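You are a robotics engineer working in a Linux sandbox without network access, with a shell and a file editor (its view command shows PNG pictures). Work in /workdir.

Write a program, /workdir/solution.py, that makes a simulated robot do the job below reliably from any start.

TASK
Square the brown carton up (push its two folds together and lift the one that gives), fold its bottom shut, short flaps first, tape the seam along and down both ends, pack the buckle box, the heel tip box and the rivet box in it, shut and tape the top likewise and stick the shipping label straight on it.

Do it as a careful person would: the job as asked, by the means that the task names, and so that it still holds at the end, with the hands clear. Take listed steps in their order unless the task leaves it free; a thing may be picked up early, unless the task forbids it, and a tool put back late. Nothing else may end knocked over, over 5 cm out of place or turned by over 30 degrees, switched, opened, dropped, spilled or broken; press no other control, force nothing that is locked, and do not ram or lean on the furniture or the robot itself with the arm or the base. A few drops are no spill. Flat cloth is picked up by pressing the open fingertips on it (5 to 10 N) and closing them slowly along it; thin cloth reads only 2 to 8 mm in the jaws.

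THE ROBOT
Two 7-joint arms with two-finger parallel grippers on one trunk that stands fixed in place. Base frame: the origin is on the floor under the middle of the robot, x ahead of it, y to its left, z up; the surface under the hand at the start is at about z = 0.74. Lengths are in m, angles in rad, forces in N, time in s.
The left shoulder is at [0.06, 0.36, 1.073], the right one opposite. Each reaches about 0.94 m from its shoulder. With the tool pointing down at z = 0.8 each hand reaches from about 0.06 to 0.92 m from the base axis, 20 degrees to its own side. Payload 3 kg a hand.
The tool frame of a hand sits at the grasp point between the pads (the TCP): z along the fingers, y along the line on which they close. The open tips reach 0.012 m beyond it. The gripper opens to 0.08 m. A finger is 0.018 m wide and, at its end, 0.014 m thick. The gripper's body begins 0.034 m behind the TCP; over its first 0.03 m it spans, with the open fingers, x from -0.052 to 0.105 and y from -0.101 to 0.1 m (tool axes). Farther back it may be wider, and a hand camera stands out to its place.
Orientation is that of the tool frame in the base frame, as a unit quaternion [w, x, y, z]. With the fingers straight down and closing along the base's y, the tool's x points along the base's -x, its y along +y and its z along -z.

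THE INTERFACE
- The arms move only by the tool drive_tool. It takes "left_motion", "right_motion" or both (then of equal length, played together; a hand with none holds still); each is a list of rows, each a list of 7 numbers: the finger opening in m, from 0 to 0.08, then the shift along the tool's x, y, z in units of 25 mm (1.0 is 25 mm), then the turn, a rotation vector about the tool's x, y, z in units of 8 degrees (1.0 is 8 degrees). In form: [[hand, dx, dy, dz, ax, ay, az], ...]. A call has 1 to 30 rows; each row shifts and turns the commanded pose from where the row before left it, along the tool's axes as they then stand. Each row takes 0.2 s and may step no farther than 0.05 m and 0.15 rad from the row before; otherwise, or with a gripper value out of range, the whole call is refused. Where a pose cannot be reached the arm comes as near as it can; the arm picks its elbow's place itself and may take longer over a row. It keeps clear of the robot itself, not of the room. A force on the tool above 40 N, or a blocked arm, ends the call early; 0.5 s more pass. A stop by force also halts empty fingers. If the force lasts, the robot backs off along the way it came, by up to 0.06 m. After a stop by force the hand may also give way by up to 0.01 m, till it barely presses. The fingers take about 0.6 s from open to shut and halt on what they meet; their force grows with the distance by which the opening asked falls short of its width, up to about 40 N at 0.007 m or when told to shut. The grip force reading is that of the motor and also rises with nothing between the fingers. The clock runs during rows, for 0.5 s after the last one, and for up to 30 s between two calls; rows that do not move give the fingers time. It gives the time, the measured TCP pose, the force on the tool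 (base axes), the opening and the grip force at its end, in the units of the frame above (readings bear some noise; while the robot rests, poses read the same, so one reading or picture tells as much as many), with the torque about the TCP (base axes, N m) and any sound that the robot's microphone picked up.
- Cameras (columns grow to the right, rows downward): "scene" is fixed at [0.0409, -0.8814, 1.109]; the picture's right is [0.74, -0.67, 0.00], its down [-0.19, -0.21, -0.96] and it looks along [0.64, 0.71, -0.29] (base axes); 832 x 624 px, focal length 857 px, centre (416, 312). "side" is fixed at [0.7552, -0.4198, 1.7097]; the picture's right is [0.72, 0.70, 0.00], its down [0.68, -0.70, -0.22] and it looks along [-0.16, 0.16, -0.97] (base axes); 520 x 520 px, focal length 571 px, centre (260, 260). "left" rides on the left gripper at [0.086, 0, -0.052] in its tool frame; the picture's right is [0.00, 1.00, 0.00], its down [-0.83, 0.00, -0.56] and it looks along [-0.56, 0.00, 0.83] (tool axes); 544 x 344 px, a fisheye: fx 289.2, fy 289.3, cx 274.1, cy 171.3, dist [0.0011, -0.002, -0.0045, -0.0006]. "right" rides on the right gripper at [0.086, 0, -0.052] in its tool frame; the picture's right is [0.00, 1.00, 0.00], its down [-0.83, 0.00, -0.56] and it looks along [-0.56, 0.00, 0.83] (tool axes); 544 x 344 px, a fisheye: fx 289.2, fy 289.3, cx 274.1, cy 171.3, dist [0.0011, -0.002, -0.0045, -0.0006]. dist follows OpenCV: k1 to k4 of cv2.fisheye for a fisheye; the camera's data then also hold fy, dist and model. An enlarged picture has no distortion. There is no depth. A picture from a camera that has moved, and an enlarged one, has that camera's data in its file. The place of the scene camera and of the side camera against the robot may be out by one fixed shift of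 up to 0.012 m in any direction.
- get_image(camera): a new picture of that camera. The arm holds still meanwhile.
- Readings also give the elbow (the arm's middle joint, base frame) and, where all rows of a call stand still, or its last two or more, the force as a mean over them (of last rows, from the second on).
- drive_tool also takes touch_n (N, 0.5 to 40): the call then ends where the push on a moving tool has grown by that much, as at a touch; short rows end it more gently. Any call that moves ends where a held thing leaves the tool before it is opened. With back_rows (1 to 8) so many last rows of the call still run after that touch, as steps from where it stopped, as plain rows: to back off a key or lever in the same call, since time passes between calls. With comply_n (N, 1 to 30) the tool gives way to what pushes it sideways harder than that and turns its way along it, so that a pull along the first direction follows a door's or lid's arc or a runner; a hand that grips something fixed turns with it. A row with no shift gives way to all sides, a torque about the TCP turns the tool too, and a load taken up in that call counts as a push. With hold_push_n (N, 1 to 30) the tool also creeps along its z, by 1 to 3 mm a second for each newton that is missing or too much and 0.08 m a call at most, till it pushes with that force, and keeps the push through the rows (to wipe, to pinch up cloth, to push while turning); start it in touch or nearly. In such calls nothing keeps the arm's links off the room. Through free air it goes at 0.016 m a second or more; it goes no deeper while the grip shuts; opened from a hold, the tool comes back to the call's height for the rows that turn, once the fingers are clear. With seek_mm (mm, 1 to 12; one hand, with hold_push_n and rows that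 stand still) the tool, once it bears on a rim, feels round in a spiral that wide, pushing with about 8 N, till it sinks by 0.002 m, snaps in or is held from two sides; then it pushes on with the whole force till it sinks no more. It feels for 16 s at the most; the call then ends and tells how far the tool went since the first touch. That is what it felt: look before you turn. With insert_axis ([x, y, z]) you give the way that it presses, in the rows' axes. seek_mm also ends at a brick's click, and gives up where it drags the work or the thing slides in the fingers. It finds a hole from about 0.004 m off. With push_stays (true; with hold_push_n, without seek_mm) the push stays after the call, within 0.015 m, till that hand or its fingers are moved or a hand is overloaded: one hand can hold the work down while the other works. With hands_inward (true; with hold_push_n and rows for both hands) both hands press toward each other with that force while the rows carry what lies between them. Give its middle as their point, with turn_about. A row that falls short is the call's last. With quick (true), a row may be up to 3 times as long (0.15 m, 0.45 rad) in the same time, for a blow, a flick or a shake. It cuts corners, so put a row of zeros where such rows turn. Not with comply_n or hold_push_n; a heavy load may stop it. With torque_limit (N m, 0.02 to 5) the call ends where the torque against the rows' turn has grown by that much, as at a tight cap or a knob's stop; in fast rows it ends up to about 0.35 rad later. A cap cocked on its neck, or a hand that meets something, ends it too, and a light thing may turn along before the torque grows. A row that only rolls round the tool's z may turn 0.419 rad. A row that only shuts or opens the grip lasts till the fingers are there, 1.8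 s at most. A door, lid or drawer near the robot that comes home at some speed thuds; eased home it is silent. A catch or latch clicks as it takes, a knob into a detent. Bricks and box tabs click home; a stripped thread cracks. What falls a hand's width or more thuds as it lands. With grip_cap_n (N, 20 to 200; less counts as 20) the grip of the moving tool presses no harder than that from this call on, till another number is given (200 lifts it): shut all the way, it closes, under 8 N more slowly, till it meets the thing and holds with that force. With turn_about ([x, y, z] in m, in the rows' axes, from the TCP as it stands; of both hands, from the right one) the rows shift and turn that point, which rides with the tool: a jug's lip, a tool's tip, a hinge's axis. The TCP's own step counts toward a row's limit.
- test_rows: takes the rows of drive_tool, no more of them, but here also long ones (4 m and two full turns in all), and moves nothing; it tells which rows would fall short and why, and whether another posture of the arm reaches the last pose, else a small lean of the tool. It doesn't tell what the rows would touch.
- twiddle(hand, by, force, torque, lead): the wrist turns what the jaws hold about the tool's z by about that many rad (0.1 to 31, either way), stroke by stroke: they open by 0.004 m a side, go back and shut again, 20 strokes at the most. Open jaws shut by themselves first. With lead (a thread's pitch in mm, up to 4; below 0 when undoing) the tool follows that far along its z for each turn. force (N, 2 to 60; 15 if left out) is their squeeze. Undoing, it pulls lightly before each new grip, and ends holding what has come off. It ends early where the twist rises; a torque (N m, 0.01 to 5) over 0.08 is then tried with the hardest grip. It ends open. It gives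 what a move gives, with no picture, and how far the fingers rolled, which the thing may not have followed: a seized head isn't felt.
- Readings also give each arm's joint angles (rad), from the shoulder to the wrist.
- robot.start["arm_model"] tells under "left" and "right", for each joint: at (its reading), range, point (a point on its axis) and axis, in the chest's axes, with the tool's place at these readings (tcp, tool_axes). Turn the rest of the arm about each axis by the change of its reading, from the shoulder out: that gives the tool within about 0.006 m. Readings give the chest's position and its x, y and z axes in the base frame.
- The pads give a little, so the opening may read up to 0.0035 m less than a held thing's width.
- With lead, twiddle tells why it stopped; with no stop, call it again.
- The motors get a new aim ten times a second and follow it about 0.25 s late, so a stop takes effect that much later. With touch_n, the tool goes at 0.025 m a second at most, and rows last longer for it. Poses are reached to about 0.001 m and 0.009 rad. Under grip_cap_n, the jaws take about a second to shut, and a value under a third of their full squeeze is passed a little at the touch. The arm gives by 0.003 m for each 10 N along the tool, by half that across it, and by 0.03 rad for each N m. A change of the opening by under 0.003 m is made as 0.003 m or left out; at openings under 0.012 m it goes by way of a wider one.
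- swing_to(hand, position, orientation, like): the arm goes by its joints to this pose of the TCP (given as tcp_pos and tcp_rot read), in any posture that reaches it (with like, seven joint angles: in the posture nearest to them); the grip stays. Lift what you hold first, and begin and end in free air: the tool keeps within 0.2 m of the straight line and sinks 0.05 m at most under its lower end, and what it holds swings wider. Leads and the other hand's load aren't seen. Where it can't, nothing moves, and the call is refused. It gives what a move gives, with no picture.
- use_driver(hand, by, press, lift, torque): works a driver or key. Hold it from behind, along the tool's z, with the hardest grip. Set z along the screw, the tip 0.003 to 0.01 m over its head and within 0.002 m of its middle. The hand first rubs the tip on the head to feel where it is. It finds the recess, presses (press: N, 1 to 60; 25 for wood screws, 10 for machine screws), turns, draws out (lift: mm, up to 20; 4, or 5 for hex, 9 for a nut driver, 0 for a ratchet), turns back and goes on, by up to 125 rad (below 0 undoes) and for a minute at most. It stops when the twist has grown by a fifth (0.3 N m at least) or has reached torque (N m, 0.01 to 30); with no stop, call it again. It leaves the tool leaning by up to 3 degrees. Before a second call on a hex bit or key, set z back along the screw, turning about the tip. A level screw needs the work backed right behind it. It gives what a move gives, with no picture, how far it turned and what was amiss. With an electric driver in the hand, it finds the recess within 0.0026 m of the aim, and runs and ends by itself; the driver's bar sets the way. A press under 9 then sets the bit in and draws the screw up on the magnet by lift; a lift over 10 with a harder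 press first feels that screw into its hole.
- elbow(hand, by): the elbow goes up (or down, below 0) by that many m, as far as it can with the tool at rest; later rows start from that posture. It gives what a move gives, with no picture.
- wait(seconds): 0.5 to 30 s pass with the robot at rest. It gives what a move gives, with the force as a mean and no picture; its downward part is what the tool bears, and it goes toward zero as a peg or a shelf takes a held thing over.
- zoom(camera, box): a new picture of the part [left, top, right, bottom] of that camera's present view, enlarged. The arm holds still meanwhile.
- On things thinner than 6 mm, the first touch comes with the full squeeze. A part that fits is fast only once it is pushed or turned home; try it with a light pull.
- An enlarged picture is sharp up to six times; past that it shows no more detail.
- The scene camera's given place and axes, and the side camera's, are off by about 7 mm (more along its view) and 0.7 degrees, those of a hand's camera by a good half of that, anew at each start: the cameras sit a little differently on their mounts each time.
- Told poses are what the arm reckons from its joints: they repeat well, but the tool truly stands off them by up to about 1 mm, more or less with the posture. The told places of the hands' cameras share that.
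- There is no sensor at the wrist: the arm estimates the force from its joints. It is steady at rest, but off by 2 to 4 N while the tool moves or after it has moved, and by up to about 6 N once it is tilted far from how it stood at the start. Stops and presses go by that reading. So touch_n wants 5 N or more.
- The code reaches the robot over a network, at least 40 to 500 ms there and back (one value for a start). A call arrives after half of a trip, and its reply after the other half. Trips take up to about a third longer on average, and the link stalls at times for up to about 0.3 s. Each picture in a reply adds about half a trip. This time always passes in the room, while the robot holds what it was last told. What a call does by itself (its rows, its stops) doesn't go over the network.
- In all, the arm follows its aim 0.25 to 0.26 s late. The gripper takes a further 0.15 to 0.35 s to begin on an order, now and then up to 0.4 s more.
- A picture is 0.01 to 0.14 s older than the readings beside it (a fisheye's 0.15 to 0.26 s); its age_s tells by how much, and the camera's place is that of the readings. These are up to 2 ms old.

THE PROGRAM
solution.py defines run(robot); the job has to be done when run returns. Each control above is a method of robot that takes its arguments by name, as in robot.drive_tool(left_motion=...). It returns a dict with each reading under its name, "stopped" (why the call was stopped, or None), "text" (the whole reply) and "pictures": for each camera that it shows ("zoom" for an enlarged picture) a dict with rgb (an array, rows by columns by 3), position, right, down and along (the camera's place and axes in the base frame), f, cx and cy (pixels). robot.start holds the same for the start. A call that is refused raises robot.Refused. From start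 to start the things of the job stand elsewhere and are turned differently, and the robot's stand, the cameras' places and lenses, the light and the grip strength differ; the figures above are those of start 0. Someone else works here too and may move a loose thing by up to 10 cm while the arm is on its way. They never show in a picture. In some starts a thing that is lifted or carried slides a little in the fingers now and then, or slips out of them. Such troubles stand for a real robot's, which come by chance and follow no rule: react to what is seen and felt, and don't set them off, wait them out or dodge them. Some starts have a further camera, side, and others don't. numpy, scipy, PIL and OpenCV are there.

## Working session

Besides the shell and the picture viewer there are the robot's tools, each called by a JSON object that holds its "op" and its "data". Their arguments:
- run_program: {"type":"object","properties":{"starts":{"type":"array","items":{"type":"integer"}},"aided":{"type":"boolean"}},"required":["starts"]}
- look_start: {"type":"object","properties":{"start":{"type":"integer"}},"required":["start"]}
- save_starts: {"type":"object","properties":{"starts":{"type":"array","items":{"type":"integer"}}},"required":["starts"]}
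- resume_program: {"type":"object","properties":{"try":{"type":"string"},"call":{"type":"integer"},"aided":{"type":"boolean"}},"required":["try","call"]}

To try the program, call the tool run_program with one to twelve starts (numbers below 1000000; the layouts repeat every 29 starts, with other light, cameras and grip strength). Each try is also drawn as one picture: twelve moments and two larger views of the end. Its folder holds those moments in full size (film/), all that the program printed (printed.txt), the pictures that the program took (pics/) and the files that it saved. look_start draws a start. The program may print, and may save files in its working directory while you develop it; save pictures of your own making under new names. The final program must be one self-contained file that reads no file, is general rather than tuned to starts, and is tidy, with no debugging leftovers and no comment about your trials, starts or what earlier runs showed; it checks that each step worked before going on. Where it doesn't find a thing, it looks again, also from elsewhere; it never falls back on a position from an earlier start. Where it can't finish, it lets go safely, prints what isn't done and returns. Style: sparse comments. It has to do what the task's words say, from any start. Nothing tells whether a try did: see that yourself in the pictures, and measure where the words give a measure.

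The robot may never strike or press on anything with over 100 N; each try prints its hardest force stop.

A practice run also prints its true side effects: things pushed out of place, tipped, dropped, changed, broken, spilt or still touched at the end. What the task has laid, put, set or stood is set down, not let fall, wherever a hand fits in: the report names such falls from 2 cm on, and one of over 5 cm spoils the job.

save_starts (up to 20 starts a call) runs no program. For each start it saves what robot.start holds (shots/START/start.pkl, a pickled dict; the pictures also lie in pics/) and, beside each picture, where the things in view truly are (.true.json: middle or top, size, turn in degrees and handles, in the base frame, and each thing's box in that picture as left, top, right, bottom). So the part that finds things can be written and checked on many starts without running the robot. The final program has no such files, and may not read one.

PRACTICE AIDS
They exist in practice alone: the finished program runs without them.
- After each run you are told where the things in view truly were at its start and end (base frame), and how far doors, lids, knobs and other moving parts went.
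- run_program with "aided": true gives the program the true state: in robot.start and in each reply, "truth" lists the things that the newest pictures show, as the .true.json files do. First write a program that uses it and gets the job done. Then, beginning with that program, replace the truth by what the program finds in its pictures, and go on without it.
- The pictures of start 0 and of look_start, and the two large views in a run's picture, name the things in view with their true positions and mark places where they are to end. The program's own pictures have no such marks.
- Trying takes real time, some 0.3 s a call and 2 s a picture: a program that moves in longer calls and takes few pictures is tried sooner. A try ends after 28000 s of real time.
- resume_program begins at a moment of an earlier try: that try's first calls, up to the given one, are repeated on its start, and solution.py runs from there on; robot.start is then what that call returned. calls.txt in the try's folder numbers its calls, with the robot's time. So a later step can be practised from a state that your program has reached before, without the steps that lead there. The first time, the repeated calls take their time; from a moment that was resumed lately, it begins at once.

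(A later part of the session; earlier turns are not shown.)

{"op": "run_program", "data": {"starts": [136,137,138,139,140,141,142,143,144,145,146,147]}}

```text
start 136: the program ran to its end; ended at 877 s after 421 calls; force stops 0; side effects: none; picture: runs/094_start136/film.png
truly, at the start (base frame, m): brown carton middle [0.561, -0.236, 0.742], turned -82.0 degrees; buckle box middle [0.596, 0.008, 0.766], turned -130.0 degrees; brown carton inside top [0.519, -0.242, 0.818], turned -82.0 degrees; heel tip box middle [0.529, 0.065, 0.767], turned -130.0 degrees; rivet box middle [0.465, 0.119, 0.764], turned -130.0 degrees; shipping label middle [0.731, -0.106, 0.815], turned -104.0 degrees; brown carton left bottom flap middle [0.475, -0.217, 0.748], turned to 0.0 degrees (shut 90.0, open 0.0); brown carton front bottom flap middle [0.475, -0.248, 0.742], turned to 0.0 degrees (shut 90.0, open 0.0); brown carton back bottom flap middle [0.495, -0.396, 0.751], turned to 0.0 degrees (shut 90.0, open 0.0); brown carton left wall middle [0.557, -0.206, 0.748], turned to 2.0 degrees (shut 90.0, open 0.0); brown carton right bottom flap middle [0.503, -0.426, 0.744], turned to -0.0 degrees (shut 90.0, open 0.0); brown carton back wall middle [0.581, -0.385, 0.751], turned to 178.0 degrees (shut 90.0, open 0.0); brown carton right wall middle [0.585, -0.415, 0.744], turned to 2.0 degrees (shut 90.0, open 0.0); order board middle [0.538, 0.07, 0.744], turned 140.0 degrees; brown carton left top flap middle [0.639, -0.196, 0.748], turned to 0.0 degrees (shut 90.0, open 0.0); brown carton front top flap middle [0.647, -0.225, 0.742], turned to 0.0 degrees (shut 90.0, open 0.0)
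truly, at the end (base frame, m): brown carton middle [0.587, -0.361, 0.79], turned -176.0 degrees; buckle box middle [0.58, -0.287, 0.761], turned 94.0 degrees; brown carton inside top [0.581, -0.285, 0.748], turned -176.0 degrees; heel tip box middle [0.635, -0.283, 0.766], turned 94.0 degrees; rivet box middle [0.524, -0.29, 0.763], turned 94.0 degrees; shipping label middle [0.573, -0.249, 0.84], turned -85.0 degrees; red tape gun middle [0.621, -0.715, 0.769], turned 17.0 degrees; order board middle [0.538, 0.07, 0.744], turned 140.0 degrees; folded blue t-shirt middle [0.754, 0.438, 0.777], turned -89.0 degrees; folded blue t-shirt middle [0.762, 0.441, 0.757], turned -91.0 degrees
truly, parts that move: brown carton left bottom flap turns from 90 (shut) to 0 (open) degrees: 0 at the start, 0 to 115.1 on the way, 89.7 at the end; brown carton front bottom flap turns from 90 (shut) to 0 (open) degrees: 0 at the start, -0.7 to 90.3 on the way, 90 at the end; brown carton back bottom flap turns from 90 (shut) to 0 (open) degrees: 0 at the start, -2 to 90.3 on the way, 90 at the end; brown carton left wall turns from 90 (shut) to 0 (open) degrees: 2 at the start, 2 to 134.2 on the way, 89.5 at the end; brown carton right bottom flap turns from 90 (shut) to 0 (open) degrees: -0 at the start, -0 to 108.4 on the way, 89.7 at the end; brown carton back wall turns from 90 (shut) to 0 (open) degrees: 178 at the start, 45.8 to 178 on the way, 90.5 at the end; brown carton right wall turns from 90 (shut) to 0 (open) degrees: 2 at the start, 2 to 134.2 on the way, 89.5 at the end; brown carton left top flap turns from 90 (shut) to 0 (open) degrees: 0 at the start, -3.3 to 110.6 on the way, 90 at the end

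start 137: the program ran to its end; ended at 806 s after 411 calls; force stops 0; side effects: none; picture: runs/094_start137/film.png
truly, at the start (base frame, m): brown carton middle [0.629, -0.337, 0.742], turned -71.0 degrees; buckle box middle [0.618, 0.05, 0.766], turned -8.0 degrees; brown carton inside top [0.589, -0.35, 0.818], turned -71.0 degrees; heel tip box middle [0.606, -0.038, 0.767], turned -8.0 degrees; rivet box middle [0.595, -0.121, 0.764], turned -8.0 degrees; shipping label middle [0.78, -0.05, 0.815], turned -106.0 degrees; order board middle [0.597, -0.033, 0.744], turned -98.0 degrees; brown carton front bottom flap middle [0.548, -0.364, 0.742], turned to 0.0 degrees (shut 90.0, open 0.0); brown carton left bottom flap middle [0.542, -0.334, 0.748], turned to 0.0 degrees (shut 90.0, open 0.0); brown carton back bottom flap middle [0.596, -0.506, 0.751], turned to 0.0 degrees (shut 90.0, open 0.0); brown carton right bottom flap middle [0.609, -0.534, 0.744], turned to -0.0 degrees (shut 90.0, open 0.0); brown carton left wall middle [0.62, -0.308, 0.748], turned to 2.0 degrees (shut 90.0, open 0.0); brown carton back wall middle [0.677, -0.479, 0.751], turned to 178.0 degrees (shut 90.0, open 0.0); label feeder middle [0.816, -0.06, 0.777], turned -106.0 degrees; brown carton right wall middle [0.687, -0.507, 0.744], turned to 2.0 degrees (shut 90.0, open 0.0); brown carton left top flap middle [0.698, -0.282, 0.748], turned to 0.0 degrees (shut 90.0, open 0.0)
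truly, at the end (base frame, m): brown carton middle [0.59, -0.344, 0.79], turned -175.0 degrees; buckle box middle [0.581, -0.267, 0.761], turned -85.0 degrees; brown carton inside top [0.584, -0.267, 0.748], turned -175.0 degrees; heel tip box middle [0.638, -0.261, 0.766], turned -85.0 degrees; rivet box middle [0.525, -0.271, 0.763], turned -85.0 degrees; shipping label middle [0.577, -0.23, 0.84], turned -85.0 degrees; red tape gun middle [0.645, -0.737, 0.769], turned -6.0 degrees
truly, parts that move: brown carton front bottom flap turns from 90 (shut) to 0 (open) degrees: 0 at the start, -0.6 to 90.3 on the way, 90 at the end; brown carton left bottom flap turns from 90 (shut) to 0 (open) degrees: 0 at the start, 0 to 108.2 on the way, 89.7 at the end; brown carton back bottom flap turns from 90 (shut) to 0 (open) degrees: 0 at the start, -2 to 90.3 on the way, 90 at the end; brown carton right bottom flap turns from 90 (shut) to 0 (open) degrees: -0 at the start, -0 to 113.3 on the way, 89.7 at the end; brown carton left wall turns from 90 (shut) to 0 (open) degrees: 2 at the start, 2 to 135 on the way, 88.9 at the end; brown carton back wall turns from 90 (shut) to 0 (open) degrees: 178 at the start, 45 to 178 on the way, 91.1 at the end; brown carton right wall turns from 90 (shut) to 0 (open) degrees: 2 at the start, 2 to 135 on the way, 88.9 at the end; brown carton left top flap turns from 90 (shut) to 0 (open) degrees: 0 at the start, -3.4 to 108 on the way, 90 at the end

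start 138: the program ran to its end; ended at 1026 s after 439 calls; force stops 0; side effects: none; picture: runs/094_start138/film.png
truly, at the start (base frame, m): brown carton middle [0.66, -0.243, 0.742], turned -101.0 degrees; buckle box middle [0.626, -0.022, 0.766], turned -168.0 degrees; brown carton inside top [0.619, -0.235, 0.818], turned -101.0 degrees; heel tip box middle [0.608, 0.064, 0.767], turned -168.0 degrees; rivet box middle [0.591, 0.146, 0.764], turned -168.0 degrees; shipping label middle [0.809, 0.052, 0.815], turned -80.0 degrees; brown carton back bottom flap middle [0.548, -0.374, 0.751], turned to 0.0 degrees (shut 90.0, open 0.0); brown carton back wall middle [0.633, -0.39, 0.751], turned to 178.0 degrees (shut 90.0, open 0.0); order board middle [0.618, 0.063, 0.744], turned 102.0 degrees; brown carton front bottom flap middle [0.576, -0.227, 0.742], turned to 0.0 degrees (shut 90.0, open 0.0); brown carton left bottom flap middle [0.585, -0.198, 0.748], turned to 0.0 degrees (shut 90.0, open 0.0); brown carton back top flap middle [0.718, -0.406, 0.751], turned to 0.0 degrees (shut 90.0, open 0.0); brown carton left wall middle [0.666, -0.213, 0.748], turned to 2.0 degrees (shut 90.0, open 0.0); brown carton front top flap middle [0.745, -0.258, 0.742], turned to 0.0 degrees (shut 90.0, open 0.0); brown carton left top flap middle [0.747, -0.228, 0.748], turned to 0.0 degrees (shut 90.0, open 0.0); label feeder middle [0.847, 0.059, 0.777], turned -80.0 degrees
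truly, at the end (base frame, m): brown carton middle [0.598, -0.245, 0.79], turned -167.0 degrees; buckle box middle [0.581, -0.168, 0.761], turned 103.0 degrees; brown carton inside top [0.581, -0.17, 0.748], turned -167.0 degrees; heel tip box middle [0.637, -0.156, 0.766], turned 101.0 degrees; rivet box middle [0.526, -0.182, 0.763], turned 103.0 degrees; shipping label middle [0.571, -0.132, 0.84], turned -77.0 degrees; red tape gun middle [0.654, -0.62, 0.769], turned -17.0 degrees
truly, parts that move: brown carton back bottom flap turns from 90 (shut) to 0 (open) degrees: 0 at the start, -2 to 90.3 on the way, 90 at the end; brown carton back wall turns from 90 (shut) to 0 (open) degrees: 178 at the start, 46.1 to 178 on the way, 90.5 at the end; brown carton front bottom flap turns from 90 (shut) to 0 (open) degrees: 0 at the start, -0.7 to 90.3 on the way, 90 at the end; brown carton left bottom flap turns from 90 (shut) to 0 (open) degrees: 0 at the start, 0 to 114 on the way, 89.7 at the end; brown carton back top flap turns from 90 (shut) to 0 (open) degrees: 0 at the start, -0.2 to 90.3 on the way, 90.3 at the end; brown carton left wall turns from 90 (shut) to 0 (open) degrees: 2 at the start, 2 to 133.9 on the way, 89.5 at the end; brown carton front top flap turns from 90 (shut) to 0 (open) degrees: 0 at the start, 0 to 90.3 on the way, 90.2 at the end; brown carton left top flap turns from 90 (shut) to 0 (open) degrees: 0 at the start, -3.1 to 113.6 on the way, 89.9 at the end
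Trying again: a held thing slipped out

start 139: the program ran to its end; ended at 962 s after 428 calls; force stops 0; side effects: none; picture: runs/094_start139/film.png
truly, at the start (base frame, m): brown carton middle [0.541, -0.257, 0.742], turned -86.0 degrees; buckle box middle [0.583, 0.007, 0.766], turned -68.0 degrees; brown carton inside top [0.499, -0.26, 0.818], turned -86.0 degrees; heel tip box middle [0.501, -0.026, 0.767], turned -68.0 degrees; rivet box middle [0.424, -0.059, 0.764], turned -68.0 degrees; shipping label middle [0.686, -0.011, 0.815], turned -89.0 degrees; order board middle [0.5, -0.016, 0.744], turned -158.0 degrees; brown carton back bottom flap middle [0.466, -0.413, 0.751], turned to 0.0 degrees (shut 90.0, open 0.0); brown carton front bottom flap middle [0.455, -0.264, 0.742], turned to 0.0 degrees (shut 90.0, open 0.0); brown carton left bottom flap middle [0.456, -0.233, 0.748], turned to 0.0 degrees (shut 90.0, open 0.0); brown carton back wall middle [0.552, -0.406, 0.751], turned to 178.0 degrees (shut 90.0, open 0.0); brown carton left wall middle [0.538, -0.227, 0.748], turned to 2.0 degrees (shut 90.0, open 0.0); label feeder middle [0.723, -0.01, 0.777], turned -89.0 degrees; brown carton back top flap middle [0.639, -0.4, 0.751], turned to 0.0 degrees (shut 90.0, open 0.0); brown carton front top flap middle [0.627, -0.25, 0.742], turned to 0.0 degrees (shut 90.0, open 0.0); brown carton left top flap middle [0.621, -0.221, 0.748], turned to 0.0 degrees (shut 90.0, open 0.0)
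truly, at the end (base frame, m): brown carton middle [0.593, -0.287, 0.79], turned -170.0 degrees; buckle box middle [0.581, -0.209, 0.761], turned 104.0 degrees; heel tip box middle [0.638, -0.201, 0.766], turned 100.0 degrees; rivet box middle [0.525, -0.222, 0.763], turned 101.0 degrees; shipping label middle [0.574, -0.173, 0.84], turned -79.0 degrees; red tape gun middle [0.559, -0.651, 0.769], turned 14.0 degrees; folded blue t-shirt middle [0.704, 0.488, 0.777], turned -89.0 degrees; folded blue t-shirt middle [0.711, 0.491, 0.757], turned -91.0 degrees; shirt board middle [0.69, 0.49, 0.744], turned -90.0 degrees
truly, parts that move: brown carton back bottom flap turns from 90 (shut) to 0 (open) degrees: 0 at the start, -2 to 90.3 on the way, 90 at the end; brown carton front bottom flap turns from 90 (shut) to 0 (open) degrees: 0 at the start, -0.8 to 90.3 on the way, 90 at the end; brown carton left bottom flap turns from 90 (shut) to 0 (open) degrees: 0 at the start, 0 to 110.5 on the way, 89.7 at the end; brown carton back wall turns from 90 (shut) to 0 (open) degrees: 178 at the start, 45.5 to 178 on the way, 90.5 at the end; brown carton left wall turns from 90 (shut) to 0 (open) degrees: 2 at the start, 2 to 134.5 on the way, 89.5 at the end; brown carton back top flap turns from 90 (shut) to 0 (open) degrees: 0 at the start, -0.1 to 90.3 on the way, 90.3 at the end; brown carton front top flap turns from 90 (shut) to 0 (open) degrees: 0 at the start, -0.3 to 90.3 on the way, 90.2 at the end; brown carton left top flap turns from 90 (shut) to 0 (open) degrees: 0 at the start, -3.3 to 109.5 on the way, 89.9 at the end

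start 140: the program ran to its end; ended at 921 s after 426 calls; force stops 0; side effects: none; picture: runs/094_start140/film.png
truly, at the start (base frame, m): brown carton middle [0.644, -0.294, 0.742], turned -56.0 degrees; buckle box middle [0.589, 0.022, 0.766], turned 169.0 degrees; brown carton inside top [0.61, -0.318, 0.818], turned -56.0 degrees; heel tip box middle [0.607, 0.109, 0.767], turned 169.0 degrees; rivet box middle [0.623, 0.191, 0.764], turned 169.0 degrees; shipping label middle [0.777, -0.017, 0.815], turned -112.0 degrees; order board middle [0.616, 0.104, 0.744], turned 79.0 degrees; brown carton left bottom flap middle [0.559, -0.316, 0.748], turned to 0.0 degrees (shut 90.0, open 0.0); brown carton front bottom flap middle [0.573, -0.343, 0.742], turned to 0.0 degrees (shut 90.0, open 0.0); brown carton left wall middle [0.627, -0.27, 0.748], turned to 2.0 degrees (shut 90.0, open 0.0); brown carton back bottom flap middle [0.658, -0.467, 0.751], turned to 0.0 degrees (shut 90.0, open 0.0); brown carton left top flap middle [0.695, -0.223, 0.748], turned to 0.0 degrees (shut 90.0, open 0.0); brown carton right bottom flap middle [0.678, -0.49, 0.744], turned to -0.0 degrees (shut 90.0, open 0.0); brown carton back wall middle [0.729, -0.418, 0.751], turned to 178.0 degrees (shut 90.0, open 0.0); label feeder middle [0.812, -0.031, 0.777], turned -112.0 degrees; brown carton front top flap middle [0.716, -0.246, 0.742], turned to 0.0 degrees (shut 90.0, open 0.0)
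truly, at the end (base frame, m): brown carton middle [0.599, -0.277, 0.79], turned -169.0 degrees; buckle box middle [0.587, -0.199, 0.761], turned 100.0 degrees; brown carton inside top [0.585, -0.202, 0.748], turned -169.0 degrees; heel tip box middle [0.638, -0.191, 0.766], turned 100.0 degrees; rivet box middle [0.526, -0.213, 0.763], turned 100.0 degrees; shipping label middle [0.576, -0.163, 0.84], turned -80.0 degrees; red tape gun middle [0.653, -0.672, 0.769], turned -9.0 degrees; order board middle [0.616, 0.103, 0.744], turned 79.0 degrees
truly, parts that move: brown carton left bottom flap turns from 90 (shut) to 0 (open) degrees: 0 at the start, 0 to 112.1 on the way, 89.7 at the end; brown carton front bottom flap turns from 90 (shut) to 0 (open) degrees: 0 at the start, -0.4 to 90.3 on the way, 90 at the end; brown carton left wall turns from 90 (shut) to 0 (open) degrees: 2 at the start, 2 to 135 on the way, 89.6 at the end; brown carton back bottom flap turns from 90 (shut) to 0 (open) degrees: 0 at the start, -2 to 90.3 on the way, 90 at the end; brown carton left top flap turns from 90 (shut) to 0 (open) degrees: 0 at the start, -3.3 to 110.5 on the way, 89.9 at the end; brown carton right bottom flap turns from 90 (shut) to 0 (open) degrees: -0 at the start, -0 to 110.2 on the way, 89.7 at the end; brown carton back wall turns from 90 (shut) to 0 (open) degrees: 178 at the start, 45 to 178 on the way, 90.4 at the end; brown carton front top flap turns from 90 (shut) to 0 (open) degrees: 0 at the start, -0.3 to 90.3 on the way, 90.2 at the end

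start 141: the program ran to its end; ended at 870 s after 437 calls; force stops 0; side effects: none; picture: runs/094_start141/film.png
truly, at the start (base frame, m): brown carton middle [0.56, -0.177, 0.742], turned -57.0 degrees; buckle box middle [0.45, 0.11, 0.766], turned 97.0 degrees; brown carton inside top [0.525, -0.2, 0.818], turned -57.0 degrees; heel tip box middle [0.537, 0.121, 0.767], turned 97.0 degrees; rivet box middle [0.62, 0.131, 0.764], turned 97.0 degrees; shipping label middle [0.726, 0.076, 0.815], turned -77.0 degrees; brown carton back bottom flap middle [0.569, -0.35, 0.751], turned to 0.0 degrees (shut 90.0, open 0.0); brown carton front bottom flap middle [0.488, -0.224, 0.742], turned to 0.0 degrees (shut 90.0, open 0.0); brown carton left bottom flap middle [0.475, -0.197, 0.748], turned to 0.0 degrees (shut 90.0, open 0.0); brown carton back wall middle [0.641, -0.303, 0.751], turned to 178.0 degrees (shut 90.0, open 0.0); brown carton left wall middle [0.544, -0.152, 0.748], turned to 2.0 degrees (shut 90.0, open 0.0); brown carton right bottom flap middle [0.588, -0.373, 0.744], turned to -0.0 degrees (shut 90.0, open 0.0); order board middle [0.535, 0.11, 0.744], turned 7.0 degrees; brown carton left top flap middle [0.613, -0.107, 0.748], turned to 0.0 degrees (shut 90.0, open 0.0); brown carton back top flap middle [0.714, -0.256, 0.751], turned to 0.0 degrees (shut 90.0, open 0.0); brown carton front top flap middle [0.633, -0.13, 0.742], turned to 0.0 degrees (shut 90.0, open 0.0)
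truly, at the end (base frame, m): brown carton middle [0.602, -0.246, 0.79], turned -168.0 degrees; buckle box middle [0.584, -0.17, 0.761], turned 99.0 degrees; brown carton inside top [0.585, -0.171, 0.748], turned -168.0 degrees; heel tip box middle [0.638, -0.158, 0.766], turned 103.0 degrees; rivet box middle [0.522, -0.184, 0.763], turned 105.0 degrees; shipping label middle [0.576, -0.133, 0.84], turned -77.0 degrees; red tape gun middle [0.604, -0.538, 0.769], turned -18.0 degrees; order board middle [0.535, 0.11, 0.744], turned 7.0 degrees
truly, parts that move: brown carton back bottom flap turns from 90 (shut) to 0 (open) degrees: 0 at the start, -2 to 90.3 on the way, 90 at the end; brown carton front bottom flap turns from 90 (shut) to 0 (open) degrees: 0 at the start, -0.9 to 90.3 on the way, 90 at the end; brown carton left bottom flap turns from 90 (shut) to 0 (open) degrees: 0 at the start, 0 to 112.5 on the way, 89.7 at the end; brown carton back wall turns from 90 (shut) to 0 (open) degrees: 178 at the start, 45.5 to 178 on the way, 90.4 at the end; brown carton left wall turns from 90 (shut) to 0 (open) degrees: 2 at the start, 2 to 134.5 on the way, 89.6 at the end; brown carton right bottom flap turns from 90 (shut) to 0 (open) degrees: -0 at the start, -0 to 110.4 on the way, 89.7 at the end; brown carton left top flap turns from 90 (shut) to 0 (open) degrees: 0 at the start, -3.1 to 110 on the way, 90 at the end; brown carton back top flap turns from 90 (shut) to 0 (open) degrees: 0 at the start, -1.3 to 90.3 on the way, 90.3 at the end

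start 142: the program ran to its end; ended at 905 s after 429 calls; force stops 0; side effects: none; picture: runs/094_start142/film.png
truly, at the start (base frame, m): buckle box middle [0.521, -0.022, 0.766], turned 132.0 degrees; brown carton inside top [0.703, -0.289, 0.818], turned 179.0 degrees; heel tip box middle [0.587, 0.037, 0.767], turned 132.0 degrees; rivet box middle [0.649, 0.092, 0.764], turned 132.0 degrees; shipping label middle [0.782, -0.06, 0.815], turned -90.0 degrees; brown carton back top flap middle [0.55, -0.413, 0.751], turned to 0.0 degrees (shut 90.0, open 0.0); brown carton back wall middle [0.552, -0.327, 0.751], turned to 178.0 degrees (shut 90.0, open 0.0); brown carton right top flap middle [0.52, -0.409, 0.744], turned to -0.0 degrees (shut 90.0, open 0.0); brown carton right wall middle [0.522, -0.326, 0.744], turned to 2.0 degrees (shut 90.0, open 0.0); brown carton back bottom flap middle [0.554, -0.241, 0.751], turned to 0.0 degrees (shut 90.0, open 0.0); brown carton front top flap middle [0.7, -0.417, 0.742], turned to 0.0 degrees (shut 90.0, open 0.0); brown carton right bottom flap middle [0.524, -0.244, 0.744], turned to -0.0 degrees (shut 90.0, open 0.0); brown carton left top flap middle [0.73, -0.414, 0.748], turned to 0.0 degrees (shut 90.0, open 0.0); brown carton left wall middle [0.732, -0.331, 0.748], turned to 2.0 degrees (shut 90.0, open 0.0); order board middle [0.591, 0.027, 0.744], turned 42.0 degrees; brown carton front bottom flap middle [0.704, -0.244, 0.742], turned to 0.0 degrees (shut 90.0, open 0.0)
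truly, at the end (base frame, m): brown carton middle [0.592, -0.316, 0.79], turned -173.0 degrees; buckle box middle [0.582, -0.237, 0.761], turned -83.0 degrees; brown carton inside top [0.583, -0.24, 0.748], turned -173.0 degrees; heel tip box middle [0.636, -0.237, 0.766], turned -83.0 degrees; rivet box middle [0.526, -0.246, 0.763], turned -83.0 degrees; shipping label middle [0.574, -0.203, 0.84], turned -83.0 degrees; red tape gun middle [0.667, -0.687, 0.769], turned 0.0 degrees
truly, parts that move: brown carton back top flap turns from 90 (shut) to 0 (open) degrees: 0 at the start, 0 to 90.3 on the way, 90.3 at the end; brown carton back wall turns from 90 (shut) to 0 (open) degrees: 178 at the start, 45.2 to 178 on the way, 90.4 at the end; brown carton right top flap turns from 90 (shut) to 0 (open) degrees: -0 at the start, -2.5 to 112.6 on the way, 90 at the end; brown carton right wall turns from 90 (shut) to 0 (open) degrees: 2 at the start, 2 to 94.4 on the way, 89.6 at the end; brown carton back bottom flap turns from 90 (shut) to 0 (open) degrees: 0 at the start, -2 to 90.3 on the way, 90 at the end; brown carton front top flap turns from 90 (shut) to 0 (open) degrees: 0 at the start, -1 to 90.3 on the way, 90.2 at the end; brown carton right bottom flap turns from 90 (shut) to 0 (open) degrees: -0 at the start, -0 to 116.1 on the way, 89.7 at the end; brown carton left top flap turns from 90 (shut) to 0 (open) degrees: 0 at the start, -3.3 to 109.2 on the way, 90 at the end

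start 143: the program ran to its end; ended at 842 s after 418 calls; force stops 0; side effects: none; picture: runs/094_start143/film.png
truly, at the start (base frame, m): brown carton middle [0.669, -0.262, 0.742], turned -83.0 degrees; buckle box middle [0.624, -0.056, 0.766], turned -161.0 degrees; brown carton inside top [0.627, -0.267, 0.818], turned -83.0 degrees; heel tip box middle [0.596, 0.027, 0.767], turned -161.0 degrees; rivet box middle [0.568, 0.107, 0.764], turned -161.0 degrees; shipping label middle [0.785, 0.032, 0.815], turned -115.0 degrees; brown carton back bottom flap middle [0.602, -0.422, 0.751], turned to 0.0 degrees (shut 90.0, open 0.0); brown carton front bottom flap middle [0.583, -0.273, 0.742], turned to 0.0 degrees (shut 90.0, open 0.0); brown carton left bottom flap middle [0.583, -0.243, 0.748], turned to 0.0 degrees (shut 90.0, open 0.0); brown carton right bottom flap middle [0.61, -0.451, 0.744], turned to -0.0 degrees (shut 90.0, open 0.0); brown carton back wall middle [0.688, -0.411, 0.751], turned to 178.0 degrees (shut 90.0, open 0.0); brown carton left wall middle [0.665, -0.232, 0.748], turned to 2.0 degrees (shut 90.0, open 0.0); brown carton right wall middle [0.692, -0.441, 0.744], turned to 2.0 degrees (shut 90.0, open 0.0); brown carton back top flap middle [0.773, -0.4, 0.751], turned to 0.0 degrees (shut 90.0, open 0.0); brown carton front top flap middle [0.755, -0.251, 0.742], turned to 0.0 degrees (shut 90.0, open 0.0); brown carton left top flap middle [0.747, -0.222, 0.748], turned to 0.0 degrees (shut 90.0, open 0.0)
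truly, at the end (base frame, m): brown carton middle [0.595, -0.281, 0.79], turned -170.0 degrees; buckle box middle [0.58, -0.205, 0.761], turned 100.0 degrees; brown carton inside top [0.582, -0.205, 0.748], turned -170.0 degrees; heel tip box middle [0.635, -0.196, 0.766], turned 100.0 degrees; rivet box middle [0.529, -0.215, 0.763], turned 101.0 degrees; shipping label middle [0.576, -0.166, 0.84], turned -80.0 degrees; red tape gun middle [0.658, -0.608, 0.769], turned 2.0 degrees
truly, parts that move: brown carton back bottom flap turns from 90 (shut) to 0 (open) degrees: 0 at the start, -1.9 to 90.3 on the way, 90 at the end; brown carton front bottom flap turns from 90 (shut) to 0 (open) degrees: 0 at the start, -0.8 to 90.3 on the way, 90 at the end; brown carton left bottom flap turns from 90 (shut) to 0 (open) degrees: 0 at the start, 0 to 112.5 on the way, 89.7 at the end; brown carton right bottom flap turns from 90 (shut) to 0 (open) degrees: -0 at the start, -0 to 108.8 on the way, 89.7 at the end; brown carton back wall turns from 90 (shut) to 0 (open) degrees: 178 at the start, 45.4 to 178 on the way, 90.4 at the end; brown carton left wall turns from 90 (shut) to 0 (open) degrees: 2 at the start, 2 to 134.6 on the way, 89.6 at the end; brown carton right wall turns from 90 (shut) to 0 (open) degrees: 2 at the start, 2 to 134.6 on the way, 89.6 at the end; brown carton back top flap turns from 90 (shut) to 0 (open) degrees: 0 at the start, 0 to 90.3 on the way, 90.3 at the end

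start 144: the program ran to its end; ended at 1039 s after 461 calls; force stops 0; side effects: none; picture: runs/094_start144/film.png
truly, at the start (base frame, m): brown carton middle [0.601, -0.193, 0.742], turned -91.0 degrees; buckle box middle [0.594, 0.084, 0.766], turned -141.0 degrees; brown carton inside top [0.559, -0.192, 0.818], turned -91.0 degrees; heel tip box middle [0.539, 0.152, 0.767], turned -141.0 degrees; rivet box middle [0.487, 0.218, 0.764], turned -141.0 degrees; shipping label middle [0.726, -0.022, 0.815], turned -83.0 degrees; brown carton back wall middle [0.598, -0.343, 0.751], turned to 178.0 degrees (shut 90.0, open 0.0); brown carton back bottom flap middle [0.512, -0.341, 0.751], turned to 0.0 degrees (shut 90.0, open 0.0); brown carton right wall middle [0.597, -0.373, 0.744], turned to 2.0 degrees (shut 90.0, open 0.0); order board middle [0.549, 0.156, 0.744], turned 129.0 degrees; brown carton back top flap middle [0.684, -0.345, 0.751], turned to 0.0 degrees (shut 90.0, open 0.0); brown carton right bottom flap middle [0.515, -0.371, 0.744], turned to -0.0 degrees (shut 90.0, open 0.0); brown carton right top flap middle [0.68, -0.375, 0.744], turned to -0.0 degrees (shut 90.0, open 0.0); brown carton left wall middle [0.602, -0.163, 0.748], turned to 2.0 degrees (shut 90.0, open 0.0); brown carton front bottom flap middle [0.515, -0.191, 0.742], turned to 0.0 degrees (shut 90.0, open 0.0); brown carton front top flap middle [0.688, -0.195, 0.742], turned to 0.0 degrees (shut 90.0, open 0.0)
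truly, at the end (base frame, m): brown carton middle [0.602, -0.281, 0.79], turned -171.0 degrees; buckle box middle [0.592, -0.201, 0.761], turned 98.0 degrees; brown carton inside top [0.59, -0.205, 0.748], turned -171.0 degrees; heel tip box middle [0.653, -0.192, 0.766], turned 102.0 degrees; rivet box middle [0.533, -0.214, 0.763], turned 99.0 degrees; shipping label middle [0.581, -0.168, 0.84], turned -81.0 degrees; red tape gun middle [0.61, -0.57, 0.769], turned -2.0 degrees; order board middle [0.549, 0.156, 0.744], turned 129.0 degrees
truly, parts that move: brown carton back wall turns from 90 (shut) to 0 (open) degrees: 178 at the start, 46 to 178 on the way, 90.3 at the end; brown carton back bottom flap turns from 90 (shut) to 0 (open) degrees: 0 at the start, -2.1 to 90.3 on the way, 90 at the end; brown carton right wall turns from 90 (shut) to 0 (open) degrees: 2 at the start, 2 to 134 on the way, 89.7 at the end; brown carton back top flap turns from 90 (shut) to 0 (open) degrees: 0 at the start, 0 to 90.3 on the way, 90.3 at the end; brown carton right bottom flap turns from 90 (shut) to 0 (open) degrees: -0 at the start, -0 to 108.8 on the way, 89.7 at the end; brown carton right top flap turns from 90 (shut) to 0 (open) degrees: -0 at the start, -2.7 to 111 on the way, 90 at the end; brown carton left wall turns from 90 (shut) to 0 (open) degrees: 2 at the start, 2 to 134 on the way, 89.7 at the end; brown carton front bottom flap turns from 90 (shut) to 0 (open) degrees: 0 at the start, -0.7 to 90.3 on the way, 90 at the end
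Trying again: an arm fell short

start 145: the program ran to its end; ended at 860 s after 411 calls; force stops 0; side effects: none; picture: runs/094_start145/film.png
truly, at the start (base frame, m): brown carton middle [0.55, -0.288, 0.742], turned -98.0 degrees; buckle box middle [0.436, 0.031, 0.766], turned 101.0 degrees; brown carton inside top [0.509, -0.282, 0.818], turned -98.0 degrees; heel tip box middle [0.522, 0.048, 0.767], turned 101.0 degrees; rivet box middle [0.604, 0.064, 0.764], turned 101.0 degrees; shipping label middle [0.722, -0.034, 0.815], turned -91.0 degrees; brown carton back bottom flap middle [0.444, -0.424, 0.751], turned to 0.0 degrees (shut 90.0, open 0.0); order board middle [0.521, 0.038, 0.744], turned 11.0 degrees; brown carton right bottom flap middle [0.443, -0.454, 0.744], turned to -0.0 degrees (shut 90.0, open 0.0); brown carton front bottom flap middle [0.465, -0.275, 0.742], turned to 0.0 degrees (shut 90.0, open 0.0); brown carton left bottom flap middle [0.473, -0.246, 0.748], turned to 0.0 degrees (shut 90.0, open 0.0); brown carton back wall middle [0.529, -0.436, 0.751], turned to 178.0 degrees (shut 90.0, open 0.0); brown carton left wall middle [0.555, -0.258, 0.748], turned to 2.0 degrees (shut 90.0, open 0.0); brown carton back top flap middle [0.615, -0.448, 0.751], turned to 0.0 degrees (shut 90.0, open 0.0); brown carton front top flap middle [0.636, -0.3, 0.742], turned to 0.0 degrees (shut 90.0, open 0.0); brown carton left top flap middle [0.636, -0.269, 0.748], turned to 0.0 degrees (shut 90.0, open 0.0)
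truly, at the end (base frame, m): brown carton middle [0.593, -0.297, 0.79], turned -172.0 degrees; buckle box middle [0.581, -0.219, 0.761], turned -81.0 degrees; brown carton inside top [0.582, -0.221, 0.748], turned -172.0 degrees; heel tip box middle [0.634, -0.211, 0.766], turned -82.0 degrees; rivet box middle [0.525, -0.228, 0.763], turned -82.0 degrees; shipping label middle [0.573, -0.181, 0.84], turned -82.0 degrees; red tape gun middle [0.588, -0.685, 0.769], turned -4.0 degrees; folded blue t-shirt middle [0.704, 0.438, 0.777], turned -89.0 degrees; folded blue t-shirt middle [0.712, 0.441, 0.757], turned -91.0 degrees; shirt board middle [0.69, 0.44, 0.744], turned -90.0 degrees; order board middle [0.521, 0.038, 0.744], turned 11.0 degrees
truly, parts that move: brown carton back bottom flap turns from 90 (shut) to 0 (open) degrees: 0 at the start, -2 to 90.3 on the way, 90 at the end; brown carton right bottom flap turns from 90 (shut) to 0 (open) degrees: -0 at the start, -0 to 112 on the way, 89.7 at the end; brown carton front bottom flap turns from 90 (shut) to 0 (open) degrees: 0 at the start, -0.8 to 90.3 on the way, 90 at the end; brown carton left bottom flap turns from 90 (shut) to 0 (open) degrees: 0 at the start, 0 to 108.3 on the way, 89.7 at the end; brown carton back wall turns from 90 (shut) to 0 (open) degrees: 178 at the start, 45.7 to 178 on the way, 90.3 at the end; brown carton left wall turns from 90 (shut) to 0 (open) degrees: 2 at the start, 2 to 134.3 on the way, 89.7 at the end; brown carton back top flap turns from 90 (shut) to 0 (open) degrees: 0 at the start, -0.2 to 90.3 on the way, 90.3 at the end; brown carton front top flap turns from 90 (shut) to 0 (open) degrees: 0 at the start, -0.4 to 90.3 on the way, 90.2 at the end

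start 146: the program ran to its end; ended at 847 s after 424 calls; force stops 0; side effects: none; picture: runs/094_start146/film.png
truly, at the start (base frame, m): brown carton middle [0.535, -0.223, 0.742], turned -100.0 degrees; buckle box middle [0.441, -0.003, 0.766], turned 143.0 degrees; brown carton inside top [0.494, -0.215, 0.818], turned -100.0 degrees; heel tip box middle [0.494, 0.067, 0.767], turned 143.0 degrees; rivet box middle [0.545, 0.133, 0.764], turned 143.0 degrees; shipping label middle [0.678, 0.031, 0.815], turned -88.0 degrees; brown carton back wall middle [0.509, -0.37, 0.751], turned to 178.0 degrees (shut 90.0, open 0.0); brown carton back top flap middle [0.594, -0.385, 0.751], turned to 0.0 degrees (shut 90.0, open 0.0); brown carton back bottom flap middle [0.424, -0.356, 0.751], turned to 0.0 degrees (shut 90.0, open 0.0); brown carton right bottom flap middle [0.423, -0.386, 0.744], turned to -0.0 degrees (shut 90.0, open 0.0); brown carton left wall middle [0.54, -0.193, 0.748], turned to 2.0 degrees (shut 90.0, open 0.0); brown carton front top flap middle [0.62, -0.238, 0.742], turned to 0.0 degrees (shut 90.0, open 0.0); brown carton front bottom flap middle [0.45, -0.208, 0.742], turned to 0.0 degrees (shut 90.0, open 0.0); brown carton left top flap middle [0.621, -0.207, 0.748], turned to 0.0 degrees (shut 90.0, open 0.0); brown carton left bottom flap middle [0.459, -0.179, 0.748], turned to 0.0 degrees (shut 90.0, open 0.0); label feeder middle [0.716, 0.033, 0.777], turned -88.0 degrees
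truly, at the end (base frame, m): brown carton middle [0.597, -0.246, 0.79], turned -168.0 degrees; buckle box middle [0.58, -0.17, 0.761], turned -77.0 degrees; brown carton inside top [0.581, -0.171, 0.748], turned -168.0 degrees; heel tip box middle [0.634, -0.159, 0.766], turned -77.0 degrees; rivet box middle [0.525, -0.183, 0.763], turned -78.0 degrees; shipping label middle [0.57, -0.133, 0.84], turned -77.0 degrees; red tape gun middle [0.539, -0.58, 0.769], turned -2.0 degrees; shirt board middle [0.69, 0.54, 0.744], turned -90.0 degrees
truly, parts that move: brown carton back wall turns from 90 (shut) to 0 (open) degrees: 178 at the start, 45 to 178 on the way, 90.3 at the end; brown carton back top flap turns from 90 (shut) to 0 (open) degrees: 0 at the start, -0.1 to 90.3 on the way, 90.3 at the end; brown carton back bottom flap turns from 90 (shut) to 0 (open) degrees: 0 at the start, -2 to 90.3 on the way, 90 at the end; brown carton right bottom flap turns from 90 (shut) to 0 (open) degrees: -0 at the start, -0 to 109.7 on the way, 89.7 at the end; brown carton left wall turns from 90 (shut) to 0 (open) degrees: 2 at the start, 2 to 135 on the way, 89.7 at the end; brown carton front top flap turns from 90 (shut) to 0 (open) degrees: 0 at the start, -0.4 to 90.3 on the way, 90.2 at the end; brown carton front bottom flap turns from 90 (shut) to 0 (open) degrees: 0 at the start, -0.3 to 90.3 on the way, 90 at the end; brown carton left top flap turns from 90 (shut) to 0 (open) degrees: 0 at the start, -3.4 to 109.3 on the way, 90 at the end

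start 147: the program ran to its end; ended at 872 s after 429 calls; force stops 0; side effects: none; picture: runs/094_start147/film.png
truly, at the start (base frame, m): brown carton middle [0.618, -0.352, 0.742], turned -131.0 degrees; buckle box middle [0.56, -0.074, 0.766], turned -154.0 degrees; brown carton inside top [0.587, -0.325, 0.818], turned -131.0 degrees; heel tip box middle [0.521, 0.005, 0.767], turned -154.0 degrees; rivet box middle [0.484, 0.08, 0.764], turned -154.0 degrees; shipping label middle [0.731, -0.064, 0.815], turned -76.0 degrees; brown carton back wall middle [0.521, -0.466, 0.751], turned to 178.0 degrees (shut 90.0, open 0.0); brown carton back bottom flap middle [0.455, -0.409, 0.751], turned to 0.0 degrees (shut 90.0, open 0.0); brown carton left wall middle [0.638, -0.329, 0.748], turned to 2.0 degrees (shut 90.0, open 0.0); brown carton back top flap middle [0.586, -0.522, 0.751], turned to 0.0 degrees (shut 90.0, open 0.0); brown carton front bottom flap middle [0.553, -0.296, 0.742], turned to 0.0 degrees (shut 90.0, open 0.0); brown carton left bottom flap middle [0.576, -0.275, 0.748], turned to 0.0 degrees (shut 90.0, open 0.0); brown carton right bottom flap middle [0.439, -0.435, 0.744], turned to -0.0 degrees (shut 90.0, open 0.0); brown carton front top flap middle [0.684, -0.408, 0.742], turned to 0.0 degrees (shut 90.0, open 0.0); brown carton left top flap middle [0.701, -0.383, 0.748], turned to 0.0 degrees (shut 90.0, open 0.0); order board middle [0.531, 0.006, 0.744], turned 116.0 degrees
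truly, at the end (base frame, m): brown carton middle [0.592, -0.323, 0.79], turned -173.0 degrees; buckle box middle [0.584, -0.244, 0.761], turned 96.0 degrees; brown carton inside top [0.583, -0.247, 0.748], turned -173.0 degrees; heel tip box middle [0.639, -0.237, 0.766], turned 97.0 degrees; rivet box middle [0.532, -0.249, 0.763], turned 95.0 degrees; shipping label middle [0.577, -0.209, 0.84], turned -83.0 degrees; red tape gun middle [0.585, -0.698, 0.769], turned 8.0 degrees; folded blue t-shirt middle [0.754, 0.438, 0.777], turned -89.0 degrees; folded blue t-shirt middle [0.762, 0.441, 0.757], turned -91.0 degrees
truly, parts that move: brown carton back wall turns from 90 (shut) to 0 (open) degrees: 178 at the start, 45.5 to 178 on the way, 90.4 at the end; brown carton back bottom flap turns from 90 (shut) to 0 (open) degrees: 0 at the start, -2 to 90.3 on the way, 90 at the end; brown carton left wall turns from 90 (shut) to 0 (open) degrees: 2 at the start, 2 to 134.5 on the way, 89.6 at the end; brown carton back top flap turns from 90 (shut) to 0 (open) degrees: 0 at the start, -0.1 to 90.3 on the way, 90.3 at the end; brown carton front bottom flap turns from 90 (shut) to 0 (open) degrees: 0 at the start, -0.7 to 90.3 on the way, 90 at the end; brown carton left bottom flap turns from 90 (shut) to 0 (open) degrees: 0 at the start, 0 to 111.6 on the way, 89.7 at the end; brown carton right bottom flap turns from 90 (shut) to 0 (open) degrees: -0 at the start, -0 to 112.1 on the way, 89.7 at the end; brown carton front top flap turns from 90 (shut) to 0 (open) degrees: 0 at the start, -0.5 to 90.3 on the way, 90.2 at the end
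```

```bash
cd /workdir; cmp solution.py v/solution_094.py; python3 tools/ends.py 094 pics/e094a.png 136 137 138 139 140 141; python3 tools/ends.py 094 pics/e094b.png 142 143 144 145 146 147; grep -v "drive_tool\|get_image" runs/094_start144/calls.txt | tr '\n' ';'; echo; grep -v "drive_tool\|get_image" runs/094_start143/calls.txt | tr '\n' ';'
```

```text
094_start136 ['206', '431']
094_start137 ['200', '418']
094_start138 ['224', '452']
094_start139 ['225', '441']
094_start140 ['228', '437']
094_start141 ['231', '448']
094_start142 ['211', '438']
094_start143 ['213', '427']
094_start144 ['207', '475']
094_start145 ['200', '419']
094_start146 ['222', '434']
094_start147 ['226', '439']
21 36.6 s swing_to;25 42.7 s elbow;26 44.3 s elbow;30 49.7 s elbow;37 87.0 s wait;70 169.3 s wait;97 233.1 s wait;106 252.7 s elbow;218 506.2 s elbow;241 546.5 s elbow;272 616.7 s wait;289 648.2 s elbow;290 650.2 s elbow;301 685.3 s wait;349 794.9 s swing_to;350 797.6 s swing_to;
39 55.3 s elbow;49 93.9 s wait;82 167.8 s wait;109 225.1 s wait;201 427.4 s elbow;249 502.8 s elbow;280 566.8 s wait;307 622.5 s wait;
```

View /workdir/pics/e094a.png

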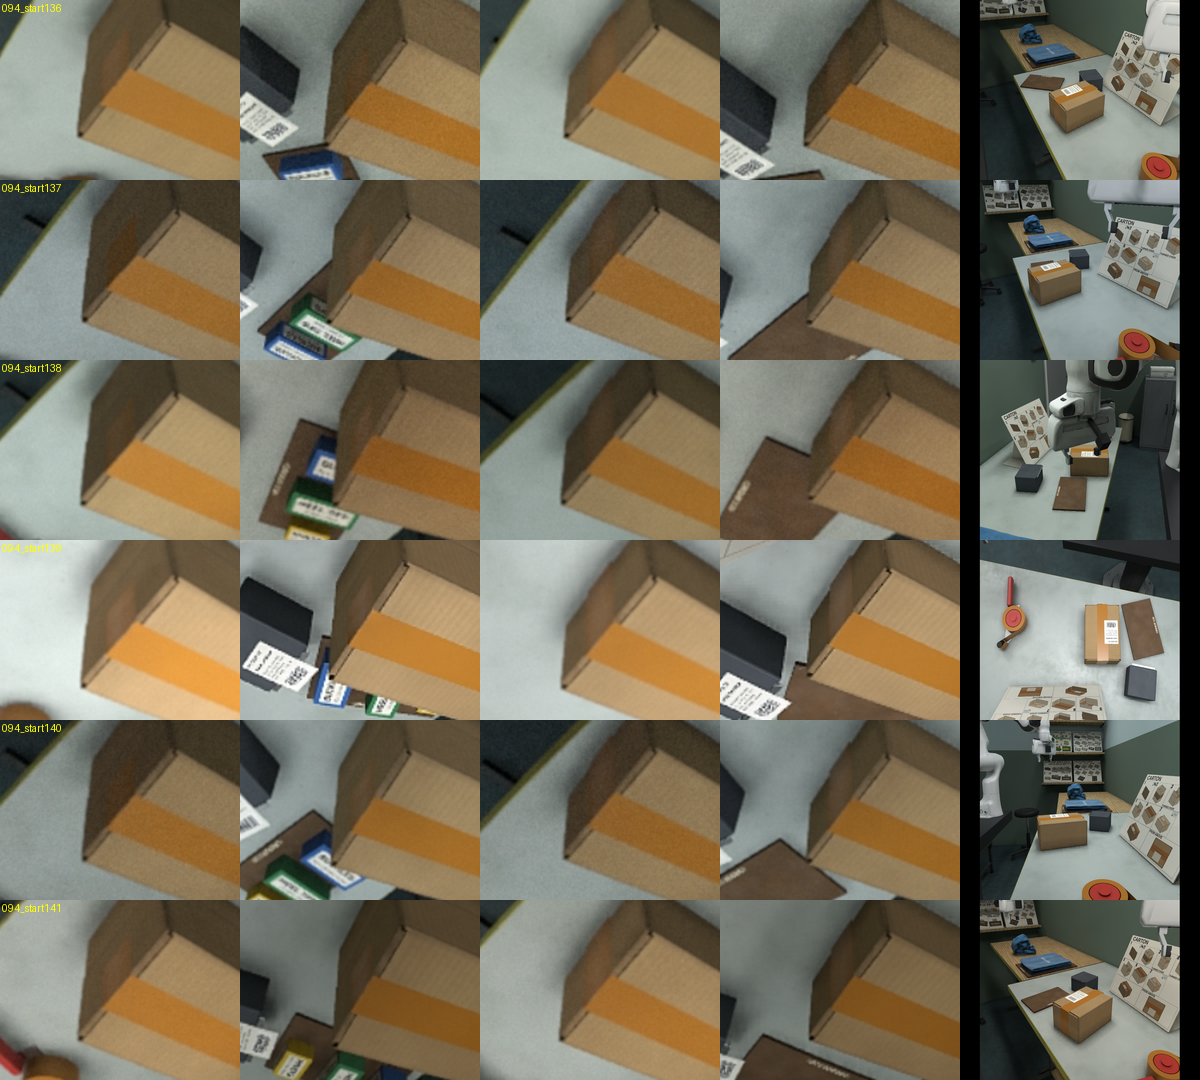

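View /workdir/pics/e094b.png

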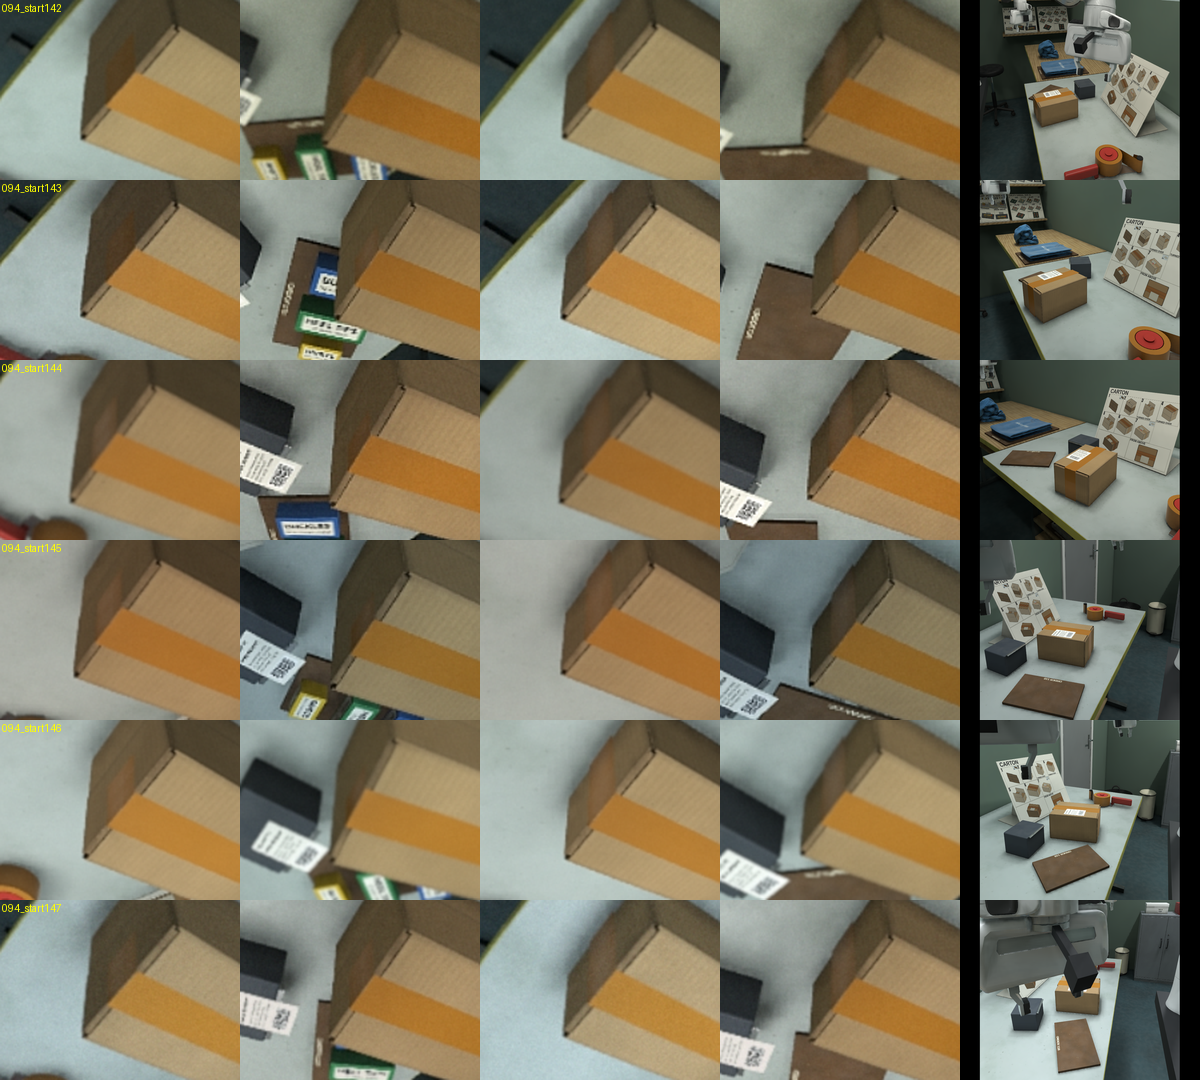

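```bash
cd /workdir && cmp solution.py v/solution_094.py && echo same && wc -l solution.py && ls runs | tail -14 && echo ---- && cat runs/094_start138/printed.txt | head -60 && echo ---- && cat runs/094_start144/printed.txt | head -60
```

```text
same
1860 solution.py
092_start134
093_start134
094_start136
094_start137
094_start138
094_start139
094_start140
094_start141
094_start142
094_start143
094_start144
094_start145
094_start146
094_start147
----
Trying again: a held thing slipped out
----
Trying again: an arm fell short
```

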